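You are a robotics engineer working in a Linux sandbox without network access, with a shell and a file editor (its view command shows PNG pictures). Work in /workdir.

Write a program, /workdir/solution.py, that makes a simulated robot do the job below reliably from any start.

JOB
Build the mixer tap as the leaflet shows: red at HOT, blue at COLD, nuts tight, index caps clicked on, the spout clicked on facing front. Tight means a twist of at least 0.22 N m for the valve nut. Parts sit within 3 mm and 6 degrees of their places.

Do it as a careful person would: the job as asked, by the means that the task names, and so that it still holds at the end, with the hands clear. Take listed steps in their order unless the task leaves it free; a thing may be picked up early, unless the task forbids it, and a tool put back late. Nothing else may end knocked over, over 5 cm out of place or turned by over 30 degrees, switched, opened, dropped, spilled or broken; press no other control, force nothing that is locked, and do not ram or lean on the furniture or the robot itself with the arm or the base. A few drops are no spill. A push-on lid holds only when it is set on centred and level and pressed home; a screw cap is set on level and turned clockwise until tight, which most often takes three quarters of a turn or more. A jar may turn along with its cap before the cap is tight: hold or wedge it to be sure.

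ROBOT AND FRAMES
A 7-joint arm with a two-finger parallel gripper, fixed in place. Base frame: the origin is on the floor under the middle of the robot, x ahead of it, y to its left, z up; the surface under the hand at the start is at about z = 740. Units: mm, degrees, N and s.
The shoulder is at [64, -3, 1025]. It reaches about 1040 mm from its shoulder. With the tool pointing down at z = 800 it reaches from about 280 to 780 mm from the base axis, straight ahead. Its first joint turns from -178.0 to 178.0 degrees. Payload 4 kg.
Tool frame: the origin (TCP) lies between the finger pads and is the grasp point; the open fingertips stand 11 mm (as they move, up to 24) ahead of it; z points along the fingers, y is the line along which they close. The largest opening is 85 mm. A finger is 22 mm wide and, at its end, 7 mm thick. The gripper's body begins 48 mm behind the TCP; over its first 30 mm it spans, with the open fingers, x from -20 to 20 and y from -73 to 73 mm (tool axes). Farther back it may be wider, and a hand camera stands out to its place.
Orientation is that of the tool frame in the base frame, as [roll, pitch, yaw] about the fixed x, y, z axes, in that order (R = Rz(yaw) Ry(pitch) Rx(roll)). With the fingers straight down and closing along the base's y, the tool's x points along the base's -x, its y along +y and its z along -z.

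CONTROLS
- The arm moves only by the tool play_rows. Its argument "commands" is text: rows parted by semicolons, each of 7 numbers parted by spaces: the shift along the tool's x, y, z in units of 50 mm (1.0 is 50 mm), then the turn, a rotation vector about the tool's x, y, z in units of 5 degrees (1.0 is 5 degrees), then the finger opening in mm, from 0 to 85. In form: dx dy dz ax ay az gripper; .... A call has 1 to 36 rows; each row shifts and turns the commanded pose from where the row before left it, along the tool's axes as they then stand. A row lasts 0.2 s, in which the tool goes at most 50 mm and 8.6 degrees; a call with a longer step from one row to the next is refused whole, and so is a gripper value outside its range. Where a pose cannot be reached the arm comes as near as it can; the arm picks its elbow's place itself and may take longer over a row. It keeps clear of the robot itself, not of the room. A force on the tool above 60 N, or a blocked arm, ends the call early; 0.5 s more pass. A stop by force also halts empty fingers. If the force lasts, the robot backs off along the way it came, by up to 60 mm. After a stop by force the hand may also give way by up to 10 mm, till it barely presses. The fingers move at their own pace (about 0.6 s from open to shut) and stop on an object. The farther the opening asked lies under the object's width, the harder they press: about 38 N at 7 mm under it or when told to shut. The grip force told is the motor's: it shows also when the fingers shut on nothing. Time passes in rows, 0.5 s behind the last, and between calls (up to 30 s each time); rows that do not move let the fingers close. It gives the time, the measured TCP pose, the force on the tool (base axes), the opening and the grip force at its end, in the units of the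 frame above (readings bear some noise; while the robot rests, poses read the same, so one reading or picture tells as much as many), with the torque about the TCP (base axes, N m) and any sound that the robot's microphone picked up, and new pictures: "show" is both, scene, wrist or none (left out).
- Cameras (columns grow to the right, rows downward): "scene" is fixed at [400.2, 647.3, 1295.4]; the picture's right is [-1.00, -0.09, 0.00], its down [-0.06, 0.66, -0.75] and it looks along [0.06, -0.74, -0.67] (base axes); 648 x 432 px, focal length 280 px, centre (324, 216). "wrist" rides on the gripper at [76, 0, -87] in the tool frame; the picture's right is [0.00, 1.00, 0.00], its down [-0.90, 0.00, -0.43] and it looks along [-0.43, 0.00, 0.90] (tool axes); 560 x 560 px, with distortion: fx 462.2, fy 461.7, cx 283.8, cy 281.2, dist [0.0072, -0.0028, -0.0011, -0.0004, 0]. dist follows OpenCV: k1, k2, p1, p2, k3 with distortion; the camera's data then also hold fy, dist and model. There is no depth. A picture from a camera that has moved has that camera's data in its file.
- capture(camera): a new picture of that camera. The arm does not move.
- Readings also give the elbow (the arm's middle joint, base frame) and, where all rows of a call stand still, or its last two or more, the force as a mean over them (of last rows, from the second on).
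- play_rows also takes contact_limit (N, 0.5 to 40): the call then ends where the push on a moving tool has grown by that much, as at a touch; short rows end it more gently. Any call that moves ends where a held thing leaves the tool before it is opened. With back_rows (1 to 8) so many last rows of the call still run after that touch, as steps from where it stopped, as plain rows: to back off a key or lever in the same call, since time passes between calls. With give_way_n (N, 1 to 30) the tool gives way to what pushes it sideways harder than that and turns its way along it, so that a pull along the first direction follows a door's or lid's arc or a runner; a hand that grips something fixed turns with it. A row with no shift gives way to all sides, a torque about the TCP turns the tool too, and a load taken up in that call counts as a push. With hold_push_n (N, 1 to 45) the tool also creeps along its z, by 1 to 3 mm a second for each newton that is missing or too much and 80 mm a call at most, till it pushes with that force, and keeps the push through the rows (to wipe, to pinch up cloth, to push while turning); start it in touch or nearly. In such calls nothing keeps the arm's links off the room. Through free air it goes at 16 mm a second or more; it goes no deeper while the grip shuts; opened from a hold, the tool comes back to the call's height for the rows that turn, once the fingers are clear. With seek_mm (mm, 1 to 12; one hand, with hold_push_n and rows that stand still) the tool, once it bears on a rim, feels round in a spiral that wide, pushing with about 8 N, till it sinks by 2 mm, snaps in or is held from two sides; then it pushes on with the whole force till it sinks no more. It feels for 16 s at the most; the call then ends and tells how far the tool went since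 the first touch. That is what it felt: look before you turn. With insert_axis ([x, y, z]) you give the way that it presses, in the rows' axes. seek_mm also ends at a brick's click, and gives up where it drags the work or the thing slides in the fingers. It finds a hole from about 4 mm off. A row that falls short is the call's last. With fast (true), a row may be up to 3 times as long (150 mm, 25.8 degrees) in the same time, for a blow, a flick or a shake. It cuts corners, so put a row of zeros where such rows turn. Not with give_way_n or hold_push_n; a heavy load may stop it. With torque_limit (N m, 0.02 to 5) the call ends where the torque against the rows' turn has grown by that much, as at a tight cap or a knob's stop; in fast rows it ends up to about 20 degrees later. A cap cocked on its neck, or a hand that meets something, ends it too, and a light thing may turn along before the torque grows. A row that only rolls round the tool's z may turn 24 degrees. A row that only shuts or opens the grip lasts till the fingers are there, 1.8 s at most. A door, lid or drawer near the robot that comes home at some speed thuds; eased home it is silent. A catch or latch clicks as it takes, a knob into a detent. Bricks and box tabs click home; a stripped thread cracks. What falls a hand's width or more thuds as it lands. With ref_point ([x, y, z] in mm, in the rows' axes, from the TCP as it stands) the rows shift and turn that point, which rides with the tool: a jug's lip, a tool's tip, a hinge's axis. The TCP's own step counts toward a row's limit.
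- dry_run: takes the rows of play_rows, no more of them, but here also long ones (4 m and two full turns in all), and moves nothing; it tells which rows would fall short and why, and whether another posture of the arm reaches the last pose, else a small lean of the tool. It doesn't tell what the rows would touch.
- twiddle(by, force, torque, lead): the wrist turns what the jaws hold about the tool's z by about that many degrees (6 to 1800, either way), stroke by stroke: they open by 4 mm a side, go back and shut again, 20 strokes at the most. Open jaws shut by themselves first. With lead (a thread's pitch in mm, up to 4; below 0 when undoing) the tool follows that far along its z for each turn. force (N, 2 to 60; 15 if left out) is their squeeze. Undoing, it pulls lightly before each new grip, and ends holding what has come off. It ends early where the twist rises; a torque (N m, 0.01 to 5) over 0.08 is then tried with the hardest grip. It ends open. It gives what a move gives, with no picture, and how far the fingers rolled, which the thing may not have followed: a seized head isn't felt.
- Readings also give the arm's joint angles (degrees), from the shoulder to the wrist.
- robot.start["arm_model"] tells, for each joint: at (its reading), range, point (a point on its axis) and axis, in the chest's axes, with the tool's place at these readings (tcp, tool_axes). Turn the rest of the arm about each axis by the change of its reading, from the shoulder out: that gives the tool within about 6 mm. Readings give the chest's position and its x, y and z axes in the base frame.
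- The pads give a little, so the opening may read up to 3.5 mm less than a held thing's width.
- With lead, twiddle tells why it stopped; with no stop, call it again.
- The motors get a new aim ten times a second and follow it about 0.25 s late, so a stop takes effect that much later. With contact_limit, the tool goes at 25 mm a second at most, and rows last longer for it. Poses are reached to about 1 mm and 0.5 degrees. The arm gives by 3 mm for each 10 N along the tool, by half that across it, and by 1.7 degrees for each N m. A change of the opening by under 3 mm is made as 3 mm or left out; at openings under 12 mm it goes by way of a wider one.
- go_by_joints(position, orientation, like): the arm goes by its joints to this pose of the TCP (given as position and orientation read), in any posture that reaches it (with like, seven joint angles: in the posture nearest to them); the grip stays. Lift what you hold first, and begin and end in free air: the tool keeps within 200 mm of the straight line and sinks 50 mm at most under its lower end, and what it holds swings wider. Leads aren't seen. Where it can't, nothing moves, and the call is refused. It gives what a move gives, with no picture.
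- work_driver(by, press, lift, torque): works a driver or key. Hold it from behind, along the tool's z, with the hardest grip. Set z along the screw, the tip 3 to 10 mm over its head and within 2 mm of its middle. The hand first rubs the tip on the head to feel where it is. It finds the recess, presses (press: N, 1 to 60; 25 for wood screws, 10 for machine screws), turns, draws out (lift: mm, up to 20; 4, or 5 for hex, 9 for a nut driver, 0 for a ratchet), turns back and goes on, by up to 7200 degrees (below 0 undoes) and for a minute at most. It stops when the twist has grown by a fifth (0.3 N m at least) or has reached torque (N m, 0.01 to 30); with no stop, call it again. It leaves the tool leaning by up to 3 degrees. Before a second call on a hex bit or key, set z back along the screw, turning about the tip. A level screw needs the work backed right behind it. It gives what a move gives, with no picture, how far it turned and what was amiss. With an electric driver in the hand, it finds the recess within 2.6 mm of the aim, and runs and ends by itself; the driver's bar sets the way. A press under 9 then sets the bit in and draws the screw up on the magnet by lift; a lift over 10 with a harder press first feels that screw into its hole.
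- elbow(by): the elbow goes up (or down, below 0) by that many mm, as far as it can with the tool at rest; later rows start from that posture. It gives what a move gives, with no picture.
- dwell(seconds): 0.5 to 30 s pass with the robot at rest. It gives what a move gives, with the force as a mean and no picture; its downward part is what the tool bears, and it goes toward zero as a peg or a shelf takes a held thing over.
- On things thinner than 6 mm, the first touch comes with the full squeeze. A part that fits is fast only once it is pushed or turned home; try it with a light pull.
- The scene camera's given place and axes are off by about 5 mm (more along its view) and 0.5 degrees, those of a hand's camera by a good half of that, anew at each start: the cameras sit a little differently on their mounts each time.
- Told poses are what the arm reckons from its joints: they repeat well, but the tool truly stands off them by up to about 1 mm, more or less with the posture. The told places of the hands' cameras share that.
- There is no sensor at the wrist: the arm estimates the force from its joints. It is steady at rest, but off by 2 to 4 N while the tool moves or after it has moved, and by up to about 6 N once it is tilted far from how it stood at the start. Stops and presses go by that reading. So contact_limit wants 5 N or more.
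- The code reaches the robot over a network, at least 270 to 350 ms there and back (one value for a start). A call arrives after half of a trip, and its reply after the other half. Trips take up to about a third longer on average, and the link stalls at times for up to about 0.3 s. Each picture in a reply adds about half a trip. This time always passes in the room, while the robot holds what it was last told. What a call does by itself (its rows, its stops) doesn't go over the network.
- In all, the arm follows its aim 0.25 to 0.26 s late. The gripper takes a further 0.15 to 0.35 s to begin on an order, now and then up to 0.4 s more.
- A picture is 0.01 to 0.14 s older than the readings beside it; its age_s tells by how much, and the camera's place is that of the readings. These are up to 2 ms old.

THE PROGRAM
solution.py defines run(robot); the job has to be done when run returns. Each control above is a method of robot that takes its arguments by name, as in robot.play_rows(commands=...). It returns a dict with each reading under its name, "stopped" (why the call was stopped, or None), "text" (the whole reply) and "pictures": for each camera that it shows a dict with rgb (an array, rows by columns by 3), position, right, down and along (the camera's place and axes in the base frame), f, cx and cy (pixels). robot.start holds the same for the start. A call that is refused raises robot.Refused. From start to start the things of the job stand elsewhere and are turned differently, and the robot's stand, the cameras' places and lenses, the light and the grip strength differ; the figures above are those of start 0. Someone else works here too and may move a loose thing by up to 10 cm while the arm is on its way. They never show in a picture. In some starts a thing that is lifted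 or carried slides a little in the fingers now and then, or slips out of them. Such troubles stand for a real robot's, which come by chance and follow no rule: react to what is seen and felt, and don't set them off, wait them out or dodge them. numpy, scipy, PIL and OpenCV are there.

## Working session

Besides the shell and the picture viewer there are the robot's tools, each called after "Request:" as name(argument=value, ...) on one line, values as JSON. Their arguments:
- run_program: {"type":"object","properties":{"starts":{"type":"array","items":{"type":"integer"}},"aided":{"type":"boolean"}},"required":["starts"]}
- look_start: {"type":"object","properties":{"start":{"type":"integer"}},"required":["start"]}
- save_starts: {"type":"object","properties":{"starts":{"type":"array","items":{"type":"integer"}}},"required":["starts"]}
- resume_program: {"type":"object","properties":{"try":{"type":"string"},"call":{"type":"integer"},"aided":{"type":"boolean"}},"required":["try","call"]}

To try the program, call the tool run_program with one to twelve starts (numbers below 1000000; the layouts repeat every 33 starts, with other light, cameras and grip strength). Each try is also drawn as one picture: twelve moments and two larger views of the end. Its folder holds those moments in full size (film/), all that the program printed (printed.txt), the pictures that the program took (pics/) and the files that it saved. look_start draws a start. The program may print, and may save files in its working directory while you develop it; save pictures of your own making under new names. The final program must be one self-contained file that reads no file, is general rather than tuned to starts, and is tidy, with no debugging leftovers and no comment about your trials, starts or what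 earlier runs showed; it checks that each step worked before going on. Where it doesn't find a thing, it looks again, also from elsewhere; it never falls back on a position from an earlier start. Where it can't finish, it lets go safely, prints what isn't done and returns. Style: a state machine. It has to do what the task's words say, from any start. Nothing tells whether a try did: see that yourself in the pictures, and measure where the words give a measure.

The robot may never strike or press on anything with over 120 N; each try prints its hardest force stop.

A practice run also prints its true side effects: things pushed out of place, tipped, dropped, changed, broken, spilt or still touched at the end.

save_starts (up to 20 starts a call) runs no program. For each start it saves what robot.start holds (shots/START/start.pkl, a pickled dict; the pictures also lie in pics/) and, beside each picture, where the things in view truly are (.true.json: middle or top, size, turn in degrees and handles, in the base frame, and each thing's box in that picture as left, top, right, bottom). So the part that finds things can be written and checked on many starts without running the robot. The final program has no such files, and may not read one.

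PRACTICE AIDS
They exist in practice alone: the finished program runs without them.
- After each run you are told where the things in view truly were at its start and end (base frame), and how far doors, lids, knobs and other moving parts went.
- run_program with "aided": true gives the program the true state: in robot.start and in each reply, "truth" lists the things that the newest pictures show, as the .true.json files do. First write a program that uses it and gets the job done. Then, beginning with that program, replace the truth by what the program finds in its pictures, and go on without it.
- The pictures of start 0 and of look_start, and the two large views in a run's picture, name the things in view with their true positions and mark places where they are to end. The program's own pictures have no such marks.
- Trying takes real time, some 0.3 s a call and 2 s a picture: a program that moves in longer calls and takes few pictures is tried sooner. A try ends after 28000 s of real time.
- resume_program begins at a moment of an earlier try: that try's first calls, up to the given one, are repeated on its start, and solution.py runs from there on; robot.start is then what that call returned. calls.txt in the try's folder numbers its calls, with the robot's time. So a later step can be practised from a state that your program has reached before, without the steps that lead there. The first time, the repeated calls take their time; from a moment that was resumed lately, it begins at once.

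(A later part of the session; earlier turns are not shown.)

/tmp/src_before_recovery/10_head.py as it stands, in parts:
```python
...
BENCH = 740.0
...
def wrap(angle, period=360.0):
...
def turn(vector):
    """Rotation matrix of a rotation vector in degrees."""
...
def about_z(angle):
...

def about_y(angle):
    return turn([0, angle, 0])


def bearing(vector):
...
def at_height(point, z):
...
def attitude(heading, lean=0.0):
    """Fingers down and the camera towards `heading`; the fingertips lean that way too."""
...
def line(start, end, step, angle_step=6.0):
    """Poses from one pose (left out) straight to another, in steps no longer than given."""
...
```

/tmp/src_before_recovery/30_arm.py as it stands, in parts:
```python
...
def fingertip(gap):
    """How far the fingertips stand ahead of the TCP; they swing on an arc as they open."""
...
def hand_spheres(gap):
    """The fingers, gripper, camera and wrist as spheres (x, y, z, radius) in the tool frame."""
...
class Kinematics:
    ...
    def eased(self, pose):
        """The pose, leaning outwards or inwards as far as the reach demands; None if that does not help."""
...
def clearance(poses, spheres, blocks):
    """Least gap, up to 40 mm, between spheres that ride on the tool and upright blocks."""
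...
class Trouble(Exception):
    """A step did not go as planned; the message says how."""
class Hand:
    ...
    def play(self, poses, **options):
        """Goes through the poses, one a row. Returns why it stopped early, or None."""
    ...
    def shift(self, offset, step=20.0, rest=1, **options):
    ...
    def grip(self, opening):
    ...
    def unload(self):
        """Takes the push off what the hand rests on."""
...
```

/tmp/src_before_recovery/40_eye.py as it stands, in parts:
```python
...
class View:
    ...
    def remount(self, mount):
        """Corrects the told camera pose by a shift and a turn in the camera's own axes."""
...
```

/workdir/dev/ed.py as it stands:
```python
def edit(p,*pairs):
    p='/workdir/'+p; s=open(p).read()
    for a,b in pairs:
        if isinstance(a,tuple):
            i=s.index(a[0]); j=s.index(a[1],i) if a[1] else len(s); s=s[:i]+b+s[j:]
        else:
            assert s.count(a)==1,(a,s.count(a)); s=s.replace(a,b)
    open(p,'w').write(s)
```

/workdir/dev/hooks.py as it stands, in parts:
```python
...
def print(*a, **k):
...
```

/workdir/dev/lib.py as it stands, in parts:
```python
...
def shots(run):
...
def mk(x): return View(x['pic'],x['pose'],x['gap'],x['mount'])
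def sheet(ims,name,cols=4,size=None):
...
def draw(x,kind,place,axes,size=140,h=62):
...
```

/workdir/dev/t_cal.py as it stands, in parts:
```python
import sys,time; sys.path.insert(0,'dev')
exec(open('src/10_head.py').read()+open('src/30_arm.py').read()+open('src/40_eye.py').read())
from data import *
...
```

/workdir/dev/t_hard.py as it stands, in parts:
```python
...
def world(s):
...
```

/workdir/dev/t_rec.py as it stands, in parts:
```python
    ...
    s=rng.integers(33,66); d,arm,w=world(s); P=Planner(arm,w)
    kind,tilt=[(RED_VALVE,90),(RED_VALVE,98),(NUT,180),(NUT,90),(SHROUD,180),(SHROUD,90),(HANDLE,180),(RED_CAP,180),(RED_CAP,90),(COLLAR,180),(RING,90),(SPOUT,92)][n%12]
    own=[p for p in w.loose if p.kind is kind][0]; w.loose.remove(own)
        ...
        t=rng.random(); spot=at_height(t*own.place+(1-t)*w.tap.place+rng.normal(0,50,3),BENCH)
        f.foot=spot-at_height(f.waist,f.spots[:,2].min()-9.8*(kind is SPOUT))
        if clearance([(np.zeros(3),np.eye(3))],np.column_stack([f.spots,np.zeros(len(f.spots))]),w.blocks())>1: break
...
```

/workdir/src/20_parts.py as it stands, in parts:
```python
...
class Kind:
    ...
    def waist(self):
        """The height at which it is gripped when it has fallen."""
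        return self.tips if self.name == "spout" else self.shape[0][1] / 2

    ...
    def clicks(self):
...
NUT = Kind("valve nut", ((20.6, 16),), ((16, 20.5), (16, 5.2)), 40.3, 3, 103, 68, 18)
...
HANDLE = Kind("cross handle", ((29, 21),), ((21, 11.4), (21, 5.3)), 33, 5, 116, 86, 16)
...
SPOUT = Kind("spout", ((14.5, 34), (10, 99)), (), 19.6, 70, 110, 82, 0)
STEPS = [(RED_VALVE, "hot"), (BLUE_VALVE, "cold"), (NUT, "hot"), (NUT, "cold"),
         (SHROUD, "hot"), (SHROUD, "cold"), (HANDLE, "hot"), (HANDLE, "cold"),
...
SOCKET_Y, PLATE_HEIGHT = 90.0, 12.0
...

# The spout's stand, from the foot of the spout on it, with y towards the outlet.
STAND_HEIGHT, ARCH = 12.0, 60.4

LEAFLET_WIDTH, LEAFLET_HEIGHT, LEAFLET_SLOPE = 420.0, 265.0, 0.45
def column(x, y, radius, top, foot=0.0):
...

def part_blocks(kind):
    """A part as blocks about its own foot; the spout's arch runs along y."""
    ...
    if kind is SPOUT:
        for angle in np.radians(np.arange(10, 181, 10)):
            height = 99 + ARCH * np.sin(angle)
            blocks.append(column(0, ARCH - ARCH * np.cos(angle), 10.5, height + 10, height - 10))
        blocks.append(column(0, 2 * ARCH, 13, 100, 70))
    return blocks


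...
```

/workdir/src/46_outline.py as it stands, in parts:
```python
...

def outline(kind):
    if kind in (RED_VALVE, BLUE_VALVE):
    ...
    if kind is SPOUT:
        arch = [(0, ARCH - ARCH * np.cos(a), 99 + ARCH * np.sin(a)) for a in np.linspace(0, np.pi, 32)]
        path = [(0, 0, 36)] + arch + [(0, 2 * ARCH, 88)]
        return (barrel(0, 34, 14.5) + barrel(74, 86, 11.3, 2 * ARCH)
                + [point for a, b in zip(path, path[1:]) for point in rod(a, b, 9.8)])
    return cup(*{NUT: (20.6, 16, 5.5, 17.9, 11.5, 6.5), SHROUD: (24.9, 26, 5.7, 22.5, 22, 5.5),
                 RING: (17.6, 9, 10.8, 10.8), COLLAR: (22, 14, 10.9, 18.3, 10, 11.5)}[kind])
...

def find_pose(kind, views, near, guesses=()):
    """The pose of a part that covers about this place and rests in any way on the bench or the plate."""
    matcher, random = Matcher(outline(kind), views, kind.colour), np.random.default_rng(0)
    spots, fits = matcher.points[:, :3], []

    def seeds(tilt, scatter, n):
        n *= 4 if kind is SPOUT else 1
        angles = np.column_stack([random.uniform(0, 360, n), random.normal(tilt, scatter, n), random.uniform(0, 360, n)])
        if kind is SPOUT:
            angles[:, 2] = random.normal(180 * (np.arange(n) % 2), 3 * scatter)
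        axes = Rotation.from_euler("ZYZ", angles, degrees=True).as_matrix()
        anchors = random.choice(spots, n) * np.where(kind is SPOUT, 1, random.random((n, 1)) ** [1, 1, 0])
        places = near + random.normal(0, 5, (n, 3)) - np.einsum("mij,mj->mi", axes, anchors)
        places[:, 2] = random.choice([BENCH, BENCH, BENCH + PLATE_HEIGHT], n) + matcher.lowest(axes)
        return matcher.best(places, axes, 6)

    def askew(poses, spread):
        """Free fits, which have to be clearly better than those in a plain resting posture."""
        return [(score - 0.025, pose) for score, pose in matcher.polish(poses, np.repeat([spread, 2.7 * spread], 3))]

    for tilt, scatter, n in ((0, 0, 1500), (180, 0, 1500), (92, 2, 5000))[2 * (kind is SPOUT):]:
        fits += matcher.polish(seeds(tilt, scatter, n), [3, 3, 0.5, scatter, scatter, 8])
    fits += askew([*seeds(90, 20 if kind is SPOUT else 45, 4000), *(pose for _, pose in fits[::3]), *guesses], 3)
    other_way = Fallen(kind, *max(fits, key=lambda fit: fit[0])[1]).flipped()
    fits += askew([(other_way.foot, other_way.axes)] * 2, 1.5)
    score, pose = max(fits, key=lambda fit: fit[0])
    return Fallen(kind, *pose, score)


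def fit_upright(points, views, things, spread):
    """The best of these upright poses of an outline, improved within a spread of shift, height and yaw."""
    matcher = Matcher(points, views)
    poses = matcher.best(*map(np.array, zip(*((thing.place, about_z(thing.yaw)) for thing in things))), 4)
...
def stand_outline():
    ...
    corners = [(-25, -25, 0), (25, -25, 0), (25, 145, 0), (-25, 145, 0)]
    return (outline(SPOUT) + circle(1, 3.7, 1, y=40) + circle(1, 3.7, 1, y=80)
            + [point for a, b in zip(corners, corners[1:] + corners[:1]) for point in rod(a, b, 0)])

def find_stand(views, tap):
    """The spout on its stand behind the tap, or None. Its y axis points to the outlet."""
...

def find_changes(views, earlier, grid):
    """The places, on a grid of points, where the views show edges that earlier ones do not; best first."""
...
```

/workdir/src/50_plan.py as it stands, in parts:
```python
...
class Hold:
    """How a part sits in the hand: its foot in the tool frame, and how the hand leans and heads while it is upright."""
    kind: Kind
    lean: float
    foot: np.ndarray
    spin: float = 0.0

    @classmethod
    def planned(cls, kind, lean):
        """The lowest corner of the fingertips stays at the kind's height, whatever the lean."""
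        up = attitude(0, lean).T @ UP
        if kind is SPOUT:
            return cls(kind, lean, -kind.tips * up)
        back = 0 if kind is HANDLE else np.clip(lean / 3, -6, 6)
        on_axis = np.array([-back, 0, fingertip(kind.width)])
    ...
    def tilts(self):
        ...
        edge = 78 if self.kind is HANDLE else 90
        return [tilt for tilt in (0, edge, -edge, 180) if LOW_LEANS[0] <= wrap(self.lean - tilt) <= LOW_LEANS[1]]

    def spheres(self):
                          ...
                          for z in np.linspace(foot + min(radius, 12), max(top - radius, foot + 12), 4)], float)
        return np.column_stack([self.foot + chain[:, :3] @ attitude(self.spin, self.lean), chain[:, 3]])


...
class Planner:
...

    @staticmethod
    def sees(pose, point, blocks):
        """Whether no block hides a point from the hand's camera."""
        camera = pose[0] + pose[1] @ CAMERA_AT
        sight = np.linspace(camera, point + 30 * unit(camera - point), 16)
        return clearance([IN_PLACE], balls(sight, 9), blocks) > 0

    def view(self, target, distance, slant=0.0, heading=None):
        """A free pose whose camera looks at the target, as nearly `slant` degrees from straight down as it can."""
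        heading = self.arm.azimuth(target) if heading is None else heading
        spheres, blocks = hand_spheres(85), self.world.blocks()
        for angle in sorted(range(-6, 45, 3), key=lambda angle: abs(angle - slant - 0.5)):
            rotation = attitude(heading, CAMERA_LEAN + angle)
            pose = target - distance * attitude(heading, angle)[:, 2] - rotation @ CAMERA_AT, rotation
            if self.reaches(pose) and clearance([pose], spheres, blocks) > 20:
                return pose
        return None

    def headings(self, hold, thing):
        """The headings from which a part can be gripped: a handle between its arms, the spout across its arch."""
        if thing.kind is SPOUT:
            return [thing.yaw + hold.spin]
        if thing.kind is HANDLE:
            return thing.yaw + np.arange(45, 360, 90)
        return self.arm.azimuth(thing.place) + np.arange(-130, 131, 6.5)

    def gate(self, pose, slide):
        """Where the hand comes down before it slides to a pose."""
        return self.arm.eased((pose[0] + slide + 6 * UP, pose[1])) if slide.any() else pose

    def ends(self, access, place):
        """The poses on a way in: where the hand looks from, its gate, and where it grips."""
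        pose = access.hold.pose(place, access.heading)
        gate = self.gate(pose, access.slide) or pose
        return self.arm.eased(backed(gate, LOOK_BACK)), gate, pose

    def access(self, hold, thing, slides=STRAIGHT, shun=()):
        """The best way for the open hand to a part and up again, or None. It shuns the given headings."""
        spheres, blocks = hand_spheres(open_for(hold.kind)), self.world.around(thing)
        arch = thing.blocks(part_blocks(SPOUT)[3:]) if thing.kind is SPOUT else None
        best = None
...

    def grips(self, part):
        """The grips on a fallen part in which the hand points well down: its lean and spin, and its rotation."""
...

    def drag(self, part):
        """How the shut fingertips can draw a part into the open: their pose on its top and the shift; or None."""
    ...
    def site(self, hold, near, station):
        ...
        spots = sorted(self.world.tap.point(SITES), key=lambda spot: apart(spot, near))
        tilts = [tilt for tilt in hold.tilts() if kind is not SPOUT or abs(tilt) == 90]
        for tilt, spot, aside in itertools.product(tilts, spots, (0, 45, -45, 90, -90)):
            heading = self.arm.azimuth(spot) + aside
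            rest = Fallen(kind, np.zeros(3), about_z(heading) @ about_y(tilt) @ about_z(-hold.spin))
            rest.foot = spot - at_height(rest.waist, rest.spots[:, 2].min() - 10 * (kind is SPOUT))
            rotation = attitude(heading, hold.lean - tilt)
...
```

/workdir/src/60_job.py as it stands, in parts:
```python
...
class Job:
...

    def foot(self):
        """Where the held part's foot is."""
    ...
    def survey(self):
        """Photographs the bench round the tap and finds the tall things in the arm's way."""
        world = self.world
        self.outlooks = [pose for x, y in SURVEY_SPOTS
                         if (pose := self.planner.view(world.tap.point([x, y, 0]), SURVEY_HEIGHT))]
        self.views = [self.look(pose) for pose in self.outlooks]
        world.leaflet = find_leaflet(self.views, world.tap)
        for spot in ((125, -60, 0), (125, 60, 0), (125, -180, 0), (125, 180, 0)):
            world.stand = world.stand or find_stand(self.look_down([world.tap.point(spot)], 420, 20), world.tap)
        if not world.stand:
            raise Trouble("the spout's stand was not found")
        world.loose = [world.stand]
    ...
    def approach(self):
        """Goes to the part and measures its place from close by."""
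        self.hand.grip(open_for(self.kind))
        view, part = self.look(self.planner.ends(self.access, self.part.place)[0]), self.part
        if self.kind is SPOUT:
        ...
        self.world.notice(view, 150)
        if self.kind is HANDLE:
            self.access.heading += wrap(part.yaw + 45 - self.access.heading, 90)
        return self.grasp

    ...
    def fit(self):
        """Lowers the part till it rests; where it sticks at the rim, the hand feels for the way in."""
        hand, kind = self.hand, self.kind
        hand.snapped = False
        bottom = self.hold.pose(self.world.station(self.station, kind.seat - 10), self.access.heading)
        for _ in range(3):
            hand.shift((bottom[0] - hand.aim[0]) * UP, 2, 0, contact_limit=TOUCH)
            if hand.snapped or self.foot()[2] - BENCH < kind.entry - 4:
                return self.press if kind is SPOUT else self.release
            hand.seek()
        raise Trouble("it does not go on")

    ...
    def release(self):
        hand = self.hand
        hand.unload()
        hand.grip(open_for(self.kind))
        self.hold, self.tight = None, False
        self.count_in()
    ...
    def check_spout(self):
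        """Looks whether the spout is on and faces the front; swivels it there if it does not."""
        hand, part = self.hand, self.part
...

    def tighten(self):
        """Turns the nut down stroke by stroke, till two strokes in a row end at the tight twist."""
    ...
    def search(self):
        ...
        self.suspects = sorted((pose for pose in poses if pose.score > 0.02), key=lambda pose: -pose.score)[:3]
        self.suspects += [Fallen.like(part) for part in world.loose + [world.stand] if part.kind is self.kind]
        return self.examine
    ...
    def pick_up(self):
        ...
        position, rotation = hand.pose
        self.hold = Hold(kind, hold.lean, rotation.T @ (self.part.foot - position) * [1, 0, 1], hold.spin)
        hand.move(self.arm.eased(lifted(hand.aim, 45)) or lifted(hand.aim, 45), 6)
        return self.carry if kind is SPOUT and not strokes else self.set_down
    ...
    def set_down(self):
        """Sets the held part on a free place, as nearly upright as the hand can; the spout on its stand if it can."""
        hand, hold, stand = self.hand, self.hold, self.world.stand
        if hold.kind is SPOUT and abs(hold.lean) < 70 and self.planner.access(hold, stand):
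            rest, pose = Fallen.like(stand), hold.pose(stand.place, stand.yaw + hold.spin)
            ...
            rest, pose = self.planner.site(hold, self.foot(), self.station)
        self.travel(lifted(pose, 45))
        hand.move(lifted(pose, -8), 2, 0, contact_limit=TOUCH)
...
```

View /workdir/view/s.png

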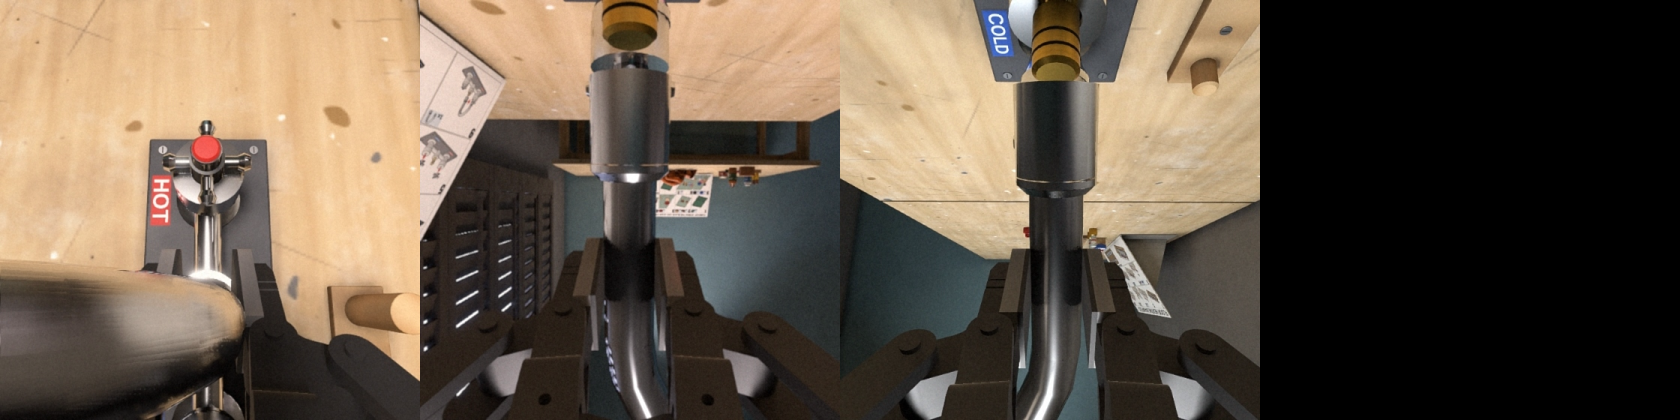

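```bash
cd /workdir && python - <<'E'
exec(open('/workdir/dev/ed.py').read())
edit('src/10_head.py',
('''def about_y(angle):''','''def about_x(angle):
    return turn([angle, 0, 0])


def about_y(angle):'''))
edit('src/20_parts.py',
('''        return self.tips if self.name == "spout" else self.shape[0][1] / 2''','''        return RISER - 9 if self.name == "spout" else self.shape[0][1] / 2'''),
('''STAND_HEIGHT, ARCH = 12.0, 60.4
''','''STAND_HEIGHT, RISER, ARCH = 12.0, 99.0, 60.4
'''),
('''# The spout's stand, from the foot of the spout on it, with y towards the outlet.''','''# The spout rises from its foot and arches over along its y axis; its stand is measured from that foot.'''),
('''def part_blocks(kind):''','''def on_arch(bend):
    """The middle of the spout's tube where it has bent by this angle."""
    return np.array([0, ARCH, RISER]) - about_x(-bend) @ [0, ARCH, 0]


def part_blocks(kind):'''),
(('''        for angle in np.radians(np.arange(10, 181, 10)):''','''        blocks.append(column(0, 2 * ARCH, 13'''),
'''        blocks += [column(x, y, 10.5, z + 10, z - 10) for x, y, z in map(on_arch, range(10, 181, 10))]
'''))
edit('src/46_outline.py',
(('''        arch = [(0, ARCH - ARCH''','''        return (barrel(0, 34'''),'''        path = [(0, 0, 36), *map(on_arch, np.linspace(0, 180, 32)), (0, 2 * ARCH, 88)]
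'''),
(('''def find_pose(kind''','''def fit_upright'''),'''def find_pose(kind, views, near, guesses=()):
    """The pose of a part that covers about this place and rests in any way on the bench or the plate."""
    matcher, random = Matcher(outline(kind), views, kind.colour), np.random.default_rng(0)
    spots, fits, spout = matcher.points[:, :3], [], kind is SPOUT
    swing = 1.2 if spout else 2.7       # the turn that moves the outline by a millimetre

    def seeds(tilt, scatter, n):
        angles = np.column_stack([random.uniform(0, 360, n), random.normal(tilt, scatter, n),
                                  random.normal(180 * (np.arange(n) % 2), scatter if spout else 360)])
        axes = Rotation.from_euler("ZYZ", angles, degrees=True).as_matrix()
        anchors = random.choice(spots, n) * (1 if spout else random.random((n, 1)) ** [1, 1, 0])
        places = near + random.normal(0, 5, (n, 3)) - np.einsum("mij,mj->mi", axes, anchors)
        places[:, 2] = BENCH + PLATE_HEIGHT * (random.random(n) < 0.33) + matcher.lowest(axes)
        return matcher.best(places, axes, 12 if spout else 6)

    def askew(poses, spread):
        """Free fits, which have to be clearly better than those in a plain resting posture."""
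        return [(score - 0.025, pose) for score, pose in matcher.polish(poses, np.repeat([spread, swing * spread], 3))]

    def best():
        return max(fits, key=lambda fit: fit[0])

    for tilt, scatter, n in [(91.7, 0, 20000)] if spout else [(0, 0, 1500), (180, 0, 1500), (92, 2, 5000)]:
        fits += matcher.polish(seeds(tilt, scatter, n), [3, 3, 0.5, scatter, scatter, 3 * swing])
    free = seeds(90, 15, 20000) if spout else seeds(90, 45, 4000)
    fits += askew([*free, *(pose for _, pose in fits[::3]), *guesses], 3)
    again = Fallen(kind, *best()[1]) if spout else Fallen(kind, *best()[1]).flipped()
    fits += askew([(again.foot, again.axes)] * 3, 1.5)
    return Fallen(kind, *best()[1], best()[0])


'''))
E
cat > dev/t13.py <<'E'
exec(open('/workdir/dev/lib.py').read())
import itertools as it
rng=np.random.default_rng(0); G=[]
for r in sys.argv[1:]:
    S=[x for x in shots(r) if x['state']=='examine' and x['step']==12]; seen=[]
    for x in S:
        t=[t for t in x['truth'] or [] if 'swan' in t['name']]
        if not t: continue
        key=tuple(t[0]['centre'])
        if not seen or seen[-1][0]!=key: seen.append((key,t[0],[]))
        seen[-1][2].append(x)
    G+=[(r,t,X[-3:]) for _,t,X in seen[:3]]
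ims=[]
for r,t,X in G:
    V=[mk(x) for x in X]; c=np.array(t['centre'],float)
    # a point of the tube: from a rough fit
    f=max((find_pose(SPOUT,V,c+about_z(a)@[55,0,0]) for a in (0,120,240)),key=lambda f:f.score)
    out=[]
    for k in range(3):
        t0=time.time(); g=find_pose(SPOUT,V,f.spots[rng.integers(len(f.spots))]+rng.normal(0,4,3))
        out.append('%.2f t%.0f r%.0f e%.0f'%(g.score,g.tilt,np.degrees(np.arcsin(g.axes[2,1])),np.linalg.norm(g.foot+g.axes@[0,59,86]-c)))
    print(r,len(V),'true',t['tilt'],'best %.2f t%.0f'%(f.score,f.tilt),np.round(f.foot+f.axes@[0,59,86]-c),'|',' | '.join(out),'%.1fs'%(time.time()-t0))
    ims.append(draw(X[0],SPOUT,f.foot,f.axes,330))
sheet(ims,'s',5)
E
python dev/t13.py 025_start92 025_start93 025_start94 025_start95 025_start96 025_start97 024_start90
```

```text
025_start92 2 true 71 best 0.09 t78 [-1. -1.  2.] | 0.13 t71 r-32 e2 | 0.09 t70 r-27 e5 | 0.06 t85 r-14 e13 3.9s
025_start92 3 true 92 best 0.13 t96 [-1.  2. -1.] | 0.13 t95 r2 e2 | 0.13 t95 r2 e2 | 0.13 t95 r2 e2 5.8s
025_start92 3 true 92 best 0.13 t98 [-1. -1. -2.] | 0.13 t98 r0 e3 | 0.13 t98 r2 e2 | 0.13 t98 r1 e2 5.5s
025_start93 3 true 95 best 0.13 t94 [ 0.  2. -0.] | 0.13 t93 r-5 e2 | 0.13 t94 r-8 e2 | 0.13 t94 r-7 e2 5.7s
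025_start93 3 true 94 best 0.18 t94 [ 1. -2. -2.] | 0.18 t94 r-4 e3 | 0.18 t94 r-4 e3 | 0.17 t94 r-4 e3 5.7s
025_start93 3 true 94 best 0.19 t92 [ 0. -4. -4.] | 0.19 t92 r-0 e5 | 0.19 t92 r-0 e5 | 0.18 t92 r-0 e6 5.5s
025_start94 3 true 94 best 0.12 t92 [ 2. -1. -6.] | 0.12 t92 r-0 e7 | 0.12 t92 r0 e7 | 0.12 t92 r-0 e7 5.7s
025_start94 2 true 92 best 0.23 t92 [-0. -0. -1.] | 0.23 t92 r-0 e1 | 0.23 t92 r0 e1 | 0.23 t92 r0 e1 3.9s
025_start94 2 true 92 best 0.23 t92 [ 0.  0. -1.] | 0.23 t92 r0 e1 | 0.23 t92 r0 e1 | 0.23 t92 r0 e1 4.2s
025_start95 3 true 93 best 0.21 t94 [-0.  0. -1.] | 0.21 t94 r7 e1 | 0.21 t94 r7 e1 | 0.21 t94 r7 e1 5.4s
025_start95 2 true 92 best 0.22 t92 [-1.  1. -1.] | 0.22 t92 r-0 e2 | 0.22 t92 r0 e2 | 0.22 t92 r-0 e2 3.8s
025_start96 3 true 91 best 0.07 t92 [  5.  -2. -11.] | 0.07 t92 r0 e12 | 0.07 t92 r-0 e12 | 0.07 t92 r0 e13 5.2s
025_start96 3 true 91 best 0.12 t92 [ 1. -1. -1.] | 0.13 t91 r1 e3 | 0.13 t92 r0 e2 | 0.12 t92 r0 e10 5.8s
025_start97 2 true 92 best 0.15 t92 [-0. -1. -0.] | 0.15 t92 r0 e1 | 0.15 t92 r0 e1 | 0.15 t92 r0 e1 3.5s
025_start97 3 true 92 best 0.15 t92 [ 2. -1. -1.] | 0.15 t92 r0 e2 | 0.15 t92 r0 e2 | 0.15 t92 r0 e2 5.8s
025_start97 3 true 92 best 0.10 t92 [ 2.  0. -1.] | 0.08 t97 r2 e9 | 0.09 t97 r2 e6 | 0.10 t92 r0 e3 5.1s
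024_start90 3 true 95 best 0.14 t92 [-1. -1. -5.] | 0.13 t92 r0 e7 | 0.13 t94 r4 e2 | 0.13 t92 r0 e7 5.7s
```

```bash
cd /workdir && cat > dev/t14.py <<'E'
exec(open('/workdir/dev/t13.py').read().split('ims=[]')[0])
ims=[]
for r,t,X in G[1:3]:
    V=[mk(x) for x in X]; c=np.array(t['centre'],float)
    f=max((find_pose(SPOUT,V,c+about_z(a)@[55,0,0]) for a in (0,120)),key=lambda f:f.score)
    m=Matcher(outline(SPOUT),V)
    s=np.sign(f.axes[2,0]); A=about_z(bearing(f.axes[:,2]))@about_y(91.7)@about_z(180*(s>0))
    (sc,(p,A)),=m.polish([(c-A@[0,59,86],A)],[1,1,0,0,0,1]); print(f.score+0.025,sc,p+A@[0,59,86]-c)
    ims+=[draw(x,SPOUT,p,A,520) for x in X]
sheet(ims,'s',3)
E
python dev/t14.py 025_start92
```

```text
0.15211107 0.12261241 [-1.31939935  2.64813137  0.        ]
0.15375371 0.095381945 [-0.14096936 -1.81662197  0.        ]
```

View /workdir/view/s.png

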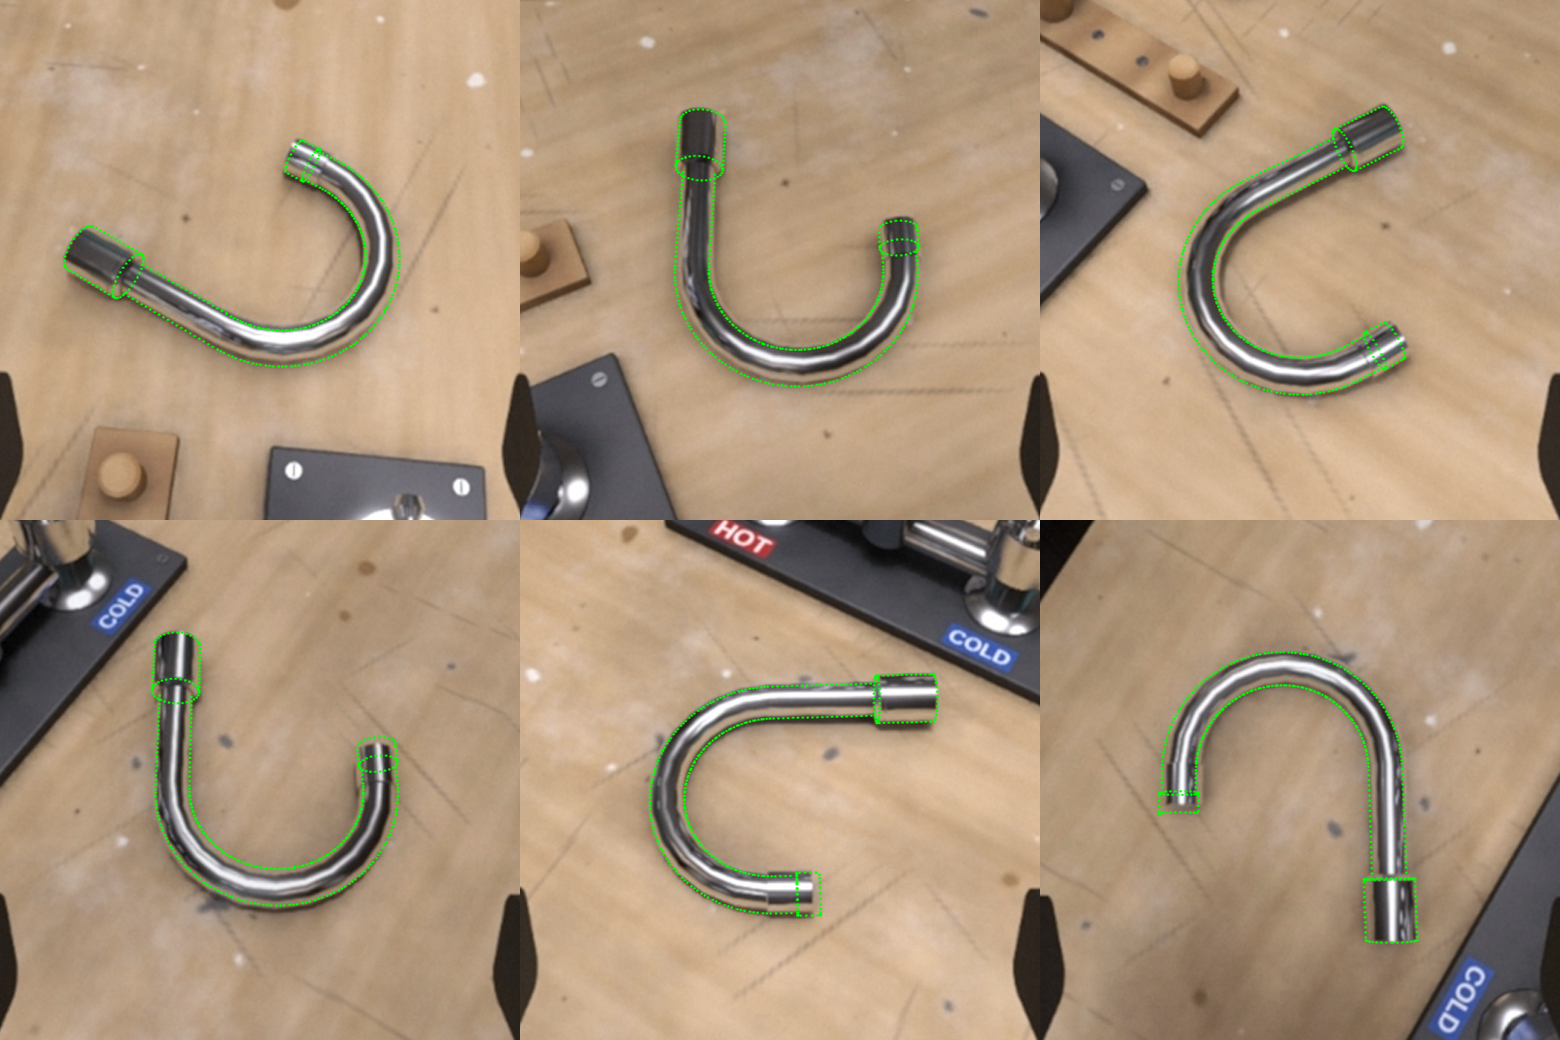

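```bash
cd /workdir && cat > dev/t15.py <<'E'
exec(open('/workdir/dev/t13.py').read().split('ims=[]')[0])
def spout(rs,rc=14.5):
    path = [(0, 0, 38), *map(on_arch, np.linspace(0, 180, 32))]
    return (barrel(0, 34, rc) + barrel(77, 100, 11.3, 2 * ARCH)+[point for a, b in zip(path, path[1:]) for r in rs for point in rod(a, b, r)])
D=[]
for r,t,X in G:
    V=[mk(x) for x in X]; c=np.array(t['centre'],float)
    f=max((find_pose(SPOUT,V,c+about_z(a)@[55,0,0]) for a in (0,120)),key=lambda f:f.score); D.append((V,c,t,f))
for rs in ([9.8],[8.5],[7.7],[7],[6.3],[7,9.8],[6,8.5]):
    out=[]
    for V,c,t,f in D:
        m=Matcher(spout(rs),V); s,(p,A)=max(m.polish([(f.foot,f.axes)]*4,[3,3,3,3.6,3.6,3.6]),key=lambda x:x[0])
        out.append((s,np.degrees(np.arccos(A[2,2]))-t['tilt'],*(p+A@[0,59,86]-c)))
    out=np.array(out); print(rs,'score',out[:,0].mean().round(3),out[:,0].min().round(3),'rms tilt,xyz',np.sqrt((out[:,1:]**2).mean(0)).round(1),'med',np.median(np.abs(out[:,1:]),0).round(1),'mean',out[:,1:].mean(0).round(1))
E
python dev/t15.py 025_start92 025_start93 025_start94 025_start95 025_start96 025_start97 024_start90; cat dev/t7.py | head -20
```

```text
[9.8] score 0.174 0.105 rms tilt,xyz [2.9 1.2 1.5 2.7] med [1.1 0.9 1.1 2.1] mean [ 0.9  0.3 -0.6 -1.9]
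[8.5] score 0.185 0.122 rms tilt,xyz [2.4 1.5 1.2 3.2] med [1.5 0.7 0.7 1.8] mean [ 0.5  0.1 -0.1 -1.9]
[7.7] score 0.199 0.141 rms tilt,xyz [2.5 1.2 1.  2.1] med [2.5 0.9 0.7 0.9] mean [-1.1  0.6 -0.3 -0.9]
[7] score 0.238 0.147 rms tilt,xyz [2.7 1.3 1.  3. ] med [2.  1.  0.8 2.2] mean [-0.9  0.4 -0.4 -0.3]
[6.3] score 0.204 0.138 rms tilt,xyz [3.9 1.6 1.2 2.6] med [2.9 1.  0.9 2. ] mean [-2.1  0.7 -0.1 -0.8]
[7, 9.8] score 0.185 0.133 rms tilt,xyz [2.1 1.6 1.7 3.7] med [1.4 1.2 1.  1.7] mean [ 0.5  0.6 -0.5 -2.9]
[6, 8.5] score 0.195 0.121 rms tilt,xyz [2.4 1.4 1.4 2.1] med [1.5 0.6 1.  1.1] mean [-1.1  0.8 -0.3 -1.7]
exec(open('/workdir/dev/shots.py').read().split("if __name__")[0])
import re,os
for d in sorted(glob.glob('/workdir/runs/02[1-3]_*'))[int(sys.argv[1])::2]:
    r=os.path.basename(d); S=shots(r); sv=[x for x in S if x['state']=='survey']
    if len(sv)<9: continue
    x=sv[8]; t=[t for q in S for t in q['truth'] or [] if t['name'].endswith('spout')]
    if not t: continue
    t=t[0]; tap=Thing(*x['tap']); t0=time.time(); v=mk(x); v.remount(S[-1]['mount'])
    f=find_stand([v],tap); out='%s %.1fs '%(r,time.time()-t0)+('NONE' if not f else 'S %.2f yaw %.1f err %s'%(f.score,f.yaw,np.round(f.point([0,59,0])-t['centre'],1)[:2]))
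    ap=[x for x in S if x['state']=='approach' and x['step']==12 and r[:3]!='023']
    if f and ap:
        v=mk(ap[0]); g=fit_upright(stand_outline(),[v],[f],(1,0,0.3)); old=locate(v,Thing(f.place-12*UP,f.yaw),STAND_RIMS)[0]
        out+=' close S %.2f yaw %.1f err %s old %s'%(g.score,g.yaw,np.round(g.place+[0,59,0]-t['centre'],1)[:2],np.round(old+[0,59,0]-t['centre'],1)[:2])
    cs=[x for x in S if x['state']=='check_spout']
    if cs:
        x=cs[0]; tap=Thing(*x['tap']); g=fit_upright(outline(SPOUT),[mk(x)],[Thing(tap.point([0,0,82]),a) for a in range(0,360,4)],(0.7,1,2))
        out+=' | fitted S %.2f yaw %.1f %s'%(g.score,g.yaw-tap.yaw,np.round(g.place-tap.point([0,0,82]),1))
    print(out)
```

```bash
cd /workdir && cat > dev/t7.py <<'E'
exec(open('/workdir/dev/lib.py').read())
import os
base=outline
def spout(r1,r2):
    path = [*map(on_arch, np.linspace(0, 180, 32))]
    return (barrel(0, 34, 14.5) + barrel(77, 100, 11.3, 2 * ARCH)+rod((0,0,38),(0,0,99),r1)+[point for a, b in zip(path, path[1:]) for point in rod(a, b, r2)])
D=[]
for d in sorted(glob.glob('/workdir/runs/02[1245]_*')):
    r=os.path.basename(d); S=shots(r); sv=[x for x in S if x['state']=='survey']
    t=[t for q in S for t in q['truth'] or [] if t['name'].endswith('spout')]
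    if len(sv)<9 or not t or r=='022_start72': continue
    v=mk(sv[8]); v.remount(S[-1]['mount'])
    ap=[x for x in S if x['state']=='approach' and x['step']==12][:1]; cs=[x for x in S if x['state']=='check_spout' and r[:3]<'023'][:1]
    D.append((v,t[0],Thing(*S[-1]['tap']),[mk(x) for x in ap],[mk(x) for x in cs]))
for rs in ((9.8,9.8),(7,7),(9.8,7),(8,8)):
    outline=lambda k: spout(*rs)
    A,B,C=[],[],[]
    for v,t,tap,ap,cs in D:
        c=np.array(t['centre'],float)
        f=fit_upright(stand_outline(),[v],[Thing(at_height(c,752)-about_z(a)@[x,59+y,0],a) for a in (0,180) for x in (-4,0,4) for y in (-4,0,4)],(2,0,1))
        A.append((f.score,wrap(f.yaw,180),*(f.point([0,59,0])-c)[:2]))
        if ap: g=fit_upright(stand_outline(),ap,[f],(1.5,0,0.3)); B.append((g.score,wrap(g.yaw,180),*(g.point([0,59,0])-c)[:2]))
        if cs: g=fit_upright(outline(SPOUT),cs,[Thing(tap.point([0,0,82]),a) for a in range(0,360,3)],(0.7,1.5,2)); C.append((g.score,g.yaw-90,0,0))
    for n,X in (('far',A),('close',B),('tap',C)):
        X=np.array(X); print(rs,n,len(X),'S %.2f min %.2f'%(X[:,0].mean(),X[:,0].min()),'rms',np.sqrt((X[:,1:]**2).mean(0)).round(1),'max',np.abs(X[:,1:]).max(0).round(1))
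E
python dev/t7.py
```

```text
(9.8, 9.8) far 23 S 0.18 min 0.15 rms [0.1 0.7 0.7] max [0.2 1.3 1.5]
(9.8, 9.8) close 17 S 0.06 min 0.04 rms [0.6 0.8 0.6] max [1.4 2.1 1.3]
(9.8, 9.8) tap 10 S 0.10 min 0.09 rms [3.1 0.  0. ] max [4.7 0.  0. ]
(7, 7) far 23 S 0.13 min 0.10 rms [0.7 0.8 1. ] max [2.1 2.  1.8]
(7, 7) close 17 S 0.06 min 0.04 rms [0.4 2.3 2.9] max [1.2 3.7 4.4]
(7, 7) tap 10 S 0.07 min 0.06 rms [1.7 0.  0. ] max [3.2 0.  0. ]
(9.8, 7) far 23 S 0.14 min 0.10 rms [0.6 0.8 1.2] max [1.9 2.1 3.5]
(9.8, 7) close 17 S 0.06 min 0.04 rms [0.7 2.5 1.8] max [1.5 3.7 4.4]
(9.8, 7) tap 10 S 0.08 min 0.06 rms [1.5 0.  0. ] max [3.2 0.  0. ]
(8, 8) far 23 S 0.13 min 0.11 rms [0.6 1.2 1. ] max [1.6 3.  2. ]
(8, 8) close 17 S 0.06 min 0.04 rms [0.5 1.9 1.5] max [1.  3.  2.6]
(8, 8) tap 10 S 0.08 min 0.07 rms [0.7 0.  0. ] max [1.4 0.  0. ]
```

```bash
cd /workdir && python - <<'E'
exec(open('/workdir/dev/ed.py').read())
edit('src/46_outline.py',
(('''    if kind is SPOUT:
        path =''','''    return cup(*{NUT'''),'''    if kind is SPOUT:
        return spout_outline(7.0)       # when it lies, its sides mirror the bench and it seems thinner
'''),
('''def outline(kind):''','''def spout_outline(radius=9.8):
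    path = [(0, 0, 38), *map(on_arch, np.linspace(0, 180, 32))]
    return (barrel(0, 34, 14.5) + barrel(77, 100, 11.3, 2 * ARCH)
            + [point for a, b in zip(path, path[1:]) for point in rod(a, b, radius)])


def outline(kind):'''),
('''    return (outline(SPOUT) + circle(1, 3.7''','''    return (spout_outline() + circle(1, 3.7'''),
('''        return [(score - 0.025, pose) for score, pose in matcher.polish(poses, np.repeat([spread, swing * spread], 3))]
''','''        return [(score - (0.045 if spout else 0.025), pose)
                for score, pose in matcher.polish(poses, np.repeat([spread, swing * spread], 3))]
'''),
(('''def find_stand(views, tap):''','''def find_changes'''),'''def spout_on_stand(views, guess):
    """The spout on its stand near a guess, or None. Its y axis points to the outlet."""
    spout = fit_upright(stand_outline(), views, [guess], (1.5, 0, 0.5))
    return spout if spout.score > 0.06 else None


def find_stand(views, tap):
    """The spout on its stand behind the tap, or None."""
    places = tap.point([(x, y, STAND_HEIGHT) for x in range(80, 260, 4) for y in range(-300, 301, 4)])
    things = [Thing(place, tap.yaw + side) for place in places for side in (0, 180)]
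    return spout_on_stand(views, fit_upright(stand_outline()[::3], views, things, (2, 0, 1)))


'''))
edit('src/50_plan.py',
('''    """How a part sits in the hand: its foot in the tool frame, and how the hand leans and heads while it is upright."""
''','''    """How a part sits in the hand: its foot in the tool frame, and how the hand leans and heads while it is upright.

    The spout may also be held by its arch, where the tube has bent by some angle.
    """
'''),
('''    spin: float = 0.0

''','''    spin: float = 0.0
    bend: float = 0.0

'''),
('''        return [tilt for tilt in (0, edge, -edge, 180) if LOW''','''        tilts = (edge, -edge) if self.kind is SPOUT else (0, edge, -edge, 180)
        return [tilt for tilt in tilts if LOW'''),
('''        return np.column_stack([self.foot + chain[:, :3] @ attitude(self.spin, self.lean), chain[:, 3]])
''','''        to_tool = about_x(-self.bend) @ attitude(self.spin, self.lean)
        return np.column_stack([self.foot + chain[:, :3] @ to_tool, chain[:, 3]])
'''),
(('''    def grips(self, part):''','''    def drag(self, part):'''),'''    @staticmethod
    def grips(part):
        """The grips on a fallen part in which the hand points well down: lean, spin, bend, place and rotation."""
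        spout = part.kind is SPOUT
        level = bearing(part.axes[2]) if part.tilt % 180 > 5 else 0
        spins = {SPOUT: (0, 180), HANDLE: (0, 90, 180, 270)}.get(part.kind, level + np.arange(0, 360, 15))
        for bend, spin, lean in itertools.product(range(0, 181 if spout else 1, 30), spins, range(-180, 180, 3)):
            rotation = part.axes @ about_x(-bend) @ attitude(spin, lean)
            if (rotation[2, 2] < -np.cos(np.radians(LOW_LEANS[1])) and abs(rotation[2, 1]) < 0.45 + 0.2 * spout
                    and (not spout or 35 <= abs(lean) <= 145)):
                yield lean, spin * spout, bend, part.foot + part.axes @ on_arch(bend) if bend else part.waist, rotation

    def strokes(self, hold, part):
        """How often a part has yet to be picked up, after this hold, before it is the right way up.

        The spout is fitted straight away if it lay flat, so that its pose in the hand is well known.
        """
        if part.kind is SPOUT and not hold.bend and abs(part.axes[2, 0]) > 0.999 and self.placing(hold, "middle"):
            return 0
        return min((round(abs(tilt) / 90) for tilt in hold.tilts()), default=9)

    def pick(self, part):
        """The grip on a fallen part that does most to right it: the strokes left, the hold and the pose; or None."""
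        kind, best = part.kind, None
        blocks = np.vstack([self.world.blocks(), column(0, 0, 1500, BENCH)])
        shut, opened = hand_spheres(kind.girth), hand_spheres(kind.girth + 14)
        for lean, spin, bend, place, rotation in self.grips(part):
            for depth in (9, 6, 3, 1, -1):
                pose = place + (depth - fingertip(kind.girth)) * rotation[:, 2], rotation
                back = self.reaches(pose) and self.arm.eased(backed(pose, LOOK_BACK))
                if not back:
                    break
                if clearance([pose], shut, blocks) < 1.8:
                    continue
                room = clearance(line(back, pose, 15) + [lifted(pose, 20)], opened, blocks[:-1])
                hold = Hold(kind, lean, rotation.T @ (part.foot - pose[0]), spin, bend)
                cost = crowding(room) - 6 * depth + 60 * abs(rotation[2, 1]) + 20 * rotation[2, 2]
                cost += sum(0.25 * abs(wrap(lean - tilt) - 10) for tilt in hold.tilts()[:1])
                if room >= 1.5 and (not best or cost < best[0]):
                    strokes = self.strokes(hold, part)
                    cost += strokes * (40 if kind is SPOUT else 1000)
                    if strokes < 9 and (not best or cost < best[0]):
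                        best = cost, strokes, hold, pose
                break
        return best and best[1:]

'''),
('''        tilts = [tilt for tilt in hold.tilts() if kind is not SPOUT or abs(tilt) == 90]
        for tilt, spot, aside in itertools.product(tilts, spots, (0, 45, -45, 90, -90)):''','''        for tilt, spot, aside in itertools.product(hold.tilts(), spots, (0, 45, -45, 90, -90)):'''),
('''about_y(tilt) @ about_z(-hold.spin))''','''about_y(tilt) @ about_z(-hold.spin) @ about_x(hold.bend))'''),
('''rest.spots[:, 2].min() - 10 * (kind is SPOUT))''','''rest.spots[:, 2].min())'''))
edit('src/60_job.py',
(('''        self.hand.grip(open_for(self.kind))
        view, part = self.look(''','''        if self.kind is HANDLE:
            self.access.heading +='''),'''        part = self.part
        seen = self.kind is SPOUT and self.look_at_stand()
        self.hand.grip(open_for(self.kind))
        view = self.look(self.planner.ends(self.access, part.place)[0])
        seen = seen if self.kind is SPOUT else find_again(view, part)
        if not seen:
            raise Trouble("it is not where it was seen")
        part.place, part.yaw = seen.place, seen.yaw
        self.world.notice(view, 150)
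'''),
('''        if self.kind is HANDLE:
            self.access.heading += wrap(part.yaw + 45 - self.access.heading, 90)
''','''        self.access.heading = min(self.planner.headings(self.access.hold, part),
                                  key=lambda heading: abs(wrap(heading - self.access.heading)))
'''),
('''    def foot(self):''','''    def look_at_stand(self):
        """The spout, if it is on its stand."""
        stand = self.world.stand
        views = self.look_down([stand.point([0, ARCH, 0])], 420, 20)
        return views and spout_on_stand(views, stand)

    def foot(self):'''),
(('''        """Lowers the part till it rests;''','''        for _ in range(3):
            hand.shift((bottom'''),'''        """Lowers the part till it rests; where it sticks at the rim, the hand feels for the way in.

        A spout that was picked up from the bench is only set on loosely, to be aimed before it clicks.
        """
        hand, kind = self.hand, self.kind
        hand.snapped = False
        loosely = isinstance(self.part, Fallen)
        bottom = self.hold.pose(self.world.station(self.station, kind.seat + (5 if loosely else -10)),
                                self.access.heading)
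'''),
('''self.press if kind is SPOUT else self.release''','''self.press if kind is SPOUT and not loosely else self.release'''),
(('''        """Looks whether the spout is on and faces''','''    def tighten(self):'''),'''        """Looks whether the spout is on and faces the front. If it is still loose, it is aimed and pushed home."""
        hand, part = self.hand, self.part
        hand.grip(85)
        poses = [self.planner.view(part.point([0, ARCH, 80]), 330, 30, self.world.tap.yaw + side) for side in (-50, 50)]
        views = [self.look(pose) for pose in poses if pose] or self.look_down([part.place], 400, 20)
        seen = fit_upright(spout_outline(), views, [Thing(part.place, yaw) for yaw in range(0, 360, 3)], (0.7, 1.5, 2))
        if seen.score < 0.04:
            self.world.fitted.remove(part)
            raise Trouble("it is not on the tap")
        error = wrap(seen.yaw - self.world.seated(SPOUT, self.station).yaw)
        if hand.snapped:
            if abs(error) < 6:
                return self.advance
            self.count_setback(f"it is locked {error:+.0f} degrees off the front")
            return self.finish
        part.yaw = seen.yaw
        self.access = self.planner.grasp(part, self.station)
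        if not self.access:
            raise Trouble("there is no room to push it home")
        above, _, pose = self.planner.ends(self.access, part.place)
        hand.grip(open_for(SPOUT))
        self.travel(above)
        self.guarded(pose)
        hand.grip(0)
        hand.play([self.access.hold.pose(part.place, seen.yaw - share * error) for share in np.linspace(0, 1, 32)])
        if not self.push_home():
            raise Trouble("it does not click")
        self.world.fitted.remove(part)
        return self.release

'''),
('''        world = self.world
        self.hand.grip(85)
        views = [self.look(pose) for pose in self.outlooks]
''','''        world = self.world
        world.loose = [part for part in world.loose if part.kind is not SPOUT or self.kind is not SPOUT]
        if self.kind is SPOUT and self.look_at_stand():
            world.loose.append(world.stand)
            world.upright.append(world.stand.place)
            return self.choose
        self.hand.grip(85)
        views = [self.look(pose) for pose in self.outlooks]
'''),
('''for part in world.loose + [world.stand] if part.kind''','''for part in world.loose if part.kind'''),
('''        self.hold = Hold(kind, hold.lean, rotation.T @ (self.part.foot - position) * [1, 0, 1], hold.spin)
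''','''        self.hold = hold
        hold.foot[::2] = (rotation.T @ (self.part.foot - position))[::2]
'''),
(('''        if hold.kind is SPOUT and abs(hold.lean) < 70''','''        self.travel(lifted(pose, 45))'''),'''        if self.part is stand:
            self.suspects, pose = [], hold.pose(stand.place, stand.yaw)
        else:
            rest, pose = self.planner.site(hold, self.foot(), self.station)
            self.suspects = [rest]
'''),
('''        hand.unload()
        self.suspects = [rest]
''','''        hand.unload()
'''),
('''as nearly upright as the hand can; the spout on its stand if it can."""''','''as nearly upright as the hand can, or back on the spout's stand."""'''))
E
sed -i 's/P.strokes(hold)/P.strokes(hold,f)/; s/-9.8\*(kind is SPOUT)//; s/(SPOUT,92)/(SPOUT,91.7)/' dev/t_rec.py
cat > dev/t16.py <<'E'
exec(open('/workdir/dev/t13.py').read().split('ims=[]')[0])
sys.path.insert(0,'/workdir/dev'); exec(open('/workdir/dev/t_hard.py').read().split('if __name__')[0].split('\n',2)[2])
for r,t,X in G:
    V=[mk(x) for x in X]; c=np.array(t['centre'],float)
    f=max((find_pose(SPOUT,V,c+about_z(a)@[55,0,0]) for a in (0,120)),key=lambda f:f.score)
    n=int(r.split('start')[1]); d,arm,w=world(33+n%33); P=Planner(arm,w)
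    w.stand=Thing(w.tap.point([125,-125,12]),0,SPOUT); w.loose=[]; w.fitted=[w.seated(k,st) for k,st in STEPS[:12]]
    out='%s true %d got %.0f S%.2f e%s'%(r,t['tilt'],f.tilt,f.score,np.round(f.foot+f.axes@[0,59,86]-c)); t0=time.time()
    for k in range(3):
        g=P.pick(f)
        if not g: out+=' NO PICK'; break
        strokes,hold,pose=g; out+=' [%d L%d b%d hand %.0f'%(strokes,hold.lean,hold.bend,np.degrees(np.arccos(-pose[1][2,2])))
        if not strokes: out+='] fit'; break
        try: f,pose=P.site(hold,f.foot,'middle')
        except Trouble: out+=' NO SITE'; break
        out+=' -> %s]'%w.tap.local(f.waist).round()
    print(out,'%.0fs'%(time.time()-t0))
E
python dev/t16.py 025_start92 025_start93 025_start94 025_start95 025_start96 025_start97 024_start90
```

```text
025_start92 true 71 got 68 S0.13 e[ 1.  2. -6.] [1 L-123 b120 hand 9 -> [ 110. -300.   14.]] [0 L-72 b0 hand 18] fit 2s
025_start92 true 92 got 92 S0.24 e[1. 1. 2.] [0 L-72 b0 hand 20] fit 0s
025_start92 true 92 got 92 S0.23 e[1. 0. 2.] [0 L-72 b0 hand 20] fit 0s
025_start93 true 95 got 92 S0.23 e[ 1. -1. -0.] [1 L102 b60 hand 7 -> [  70. -220.   14.]] [0 L-72 b0 hand 18] fit 2s
025_start93 true 94 got 91 S0.23 e[ 0. -1. -0.] [1 L93 b30 hand 5 -> [ 150. -220.   14.]] [0 L-72 b0 hand 18] fit 2s
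025_start93 true 94 got 91 S0.22 e[ 0. -1.  1.] [1 L105 b60 hand 10 -> [  70. -220.   14.]] [0 L-72 b0 hand 18] fit 2s
025_start94 true 94 got 93 S0.18 e[-1. -1.  1.] [1 L-72 b120 hand 23 -> [  70. -220.   14.]] [0 L-72 b0 hand 18] fit 2s
025_start94 true 92 got 92 S0.27 e[ 0. -0.  2.] [0 L84 b0 hand 8] fit 0s
025_start94 true 92 got 90 S0.27 e[1. 0. 1.] [0 L84 b0 hand 6] fit 0s
025_start95 true 93 got 91 S0.22 e[-1.  1.  1.] [1 L99 b0 hand 10 -> [  30. -260.   14.]] [0 L-72 b0 hand 18] fit 1s
025_start95 true 92 got 90 S0.26 e[-1.  2.  2.] [0 L-72 b0 hand 18] fit 0s
025_start96 true 91 got 92 S0.12 e[-0. -2.  2.] [1 L-90 b0 hand 2 -> [  70. -220.   14.]] [0 L-72 b0 hand 18] fit 1s
025_start96 true 91 got 92 S0.16 e[ 2. -0. -8.] [1 L-93 b0 hand 1 -> [  70. -220.   14.]] [0 L-72 b0 hand 18] fit 1s
025_start97 true 92 got 92 S0.28 e[ 2. -1.  2.] [0 L48 b0 hand 44] fit 0s
025_start97 true 92 got 92 S0.21 e[ 1. -1.  2.] [1 L-84 b0 hand 8 -> [-130.  180.   14.]] [0 L-72 b0 hand 18] fit 1s
025_start97 true 92 got 92 S0.22 e[ 1. -0.  2.] [1 L99 b180 hand 11 -> [-90. 180.  14.]] [0 L-72 b0 hand 18] fit 1s
024_start90 true 95 got 92 S0.14 e[-1.  0.  3.] [1 L99 b0 hand 9 -> [-50. 260.  14.]] [0 L-72 b0 hand 18] fit 1s
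```

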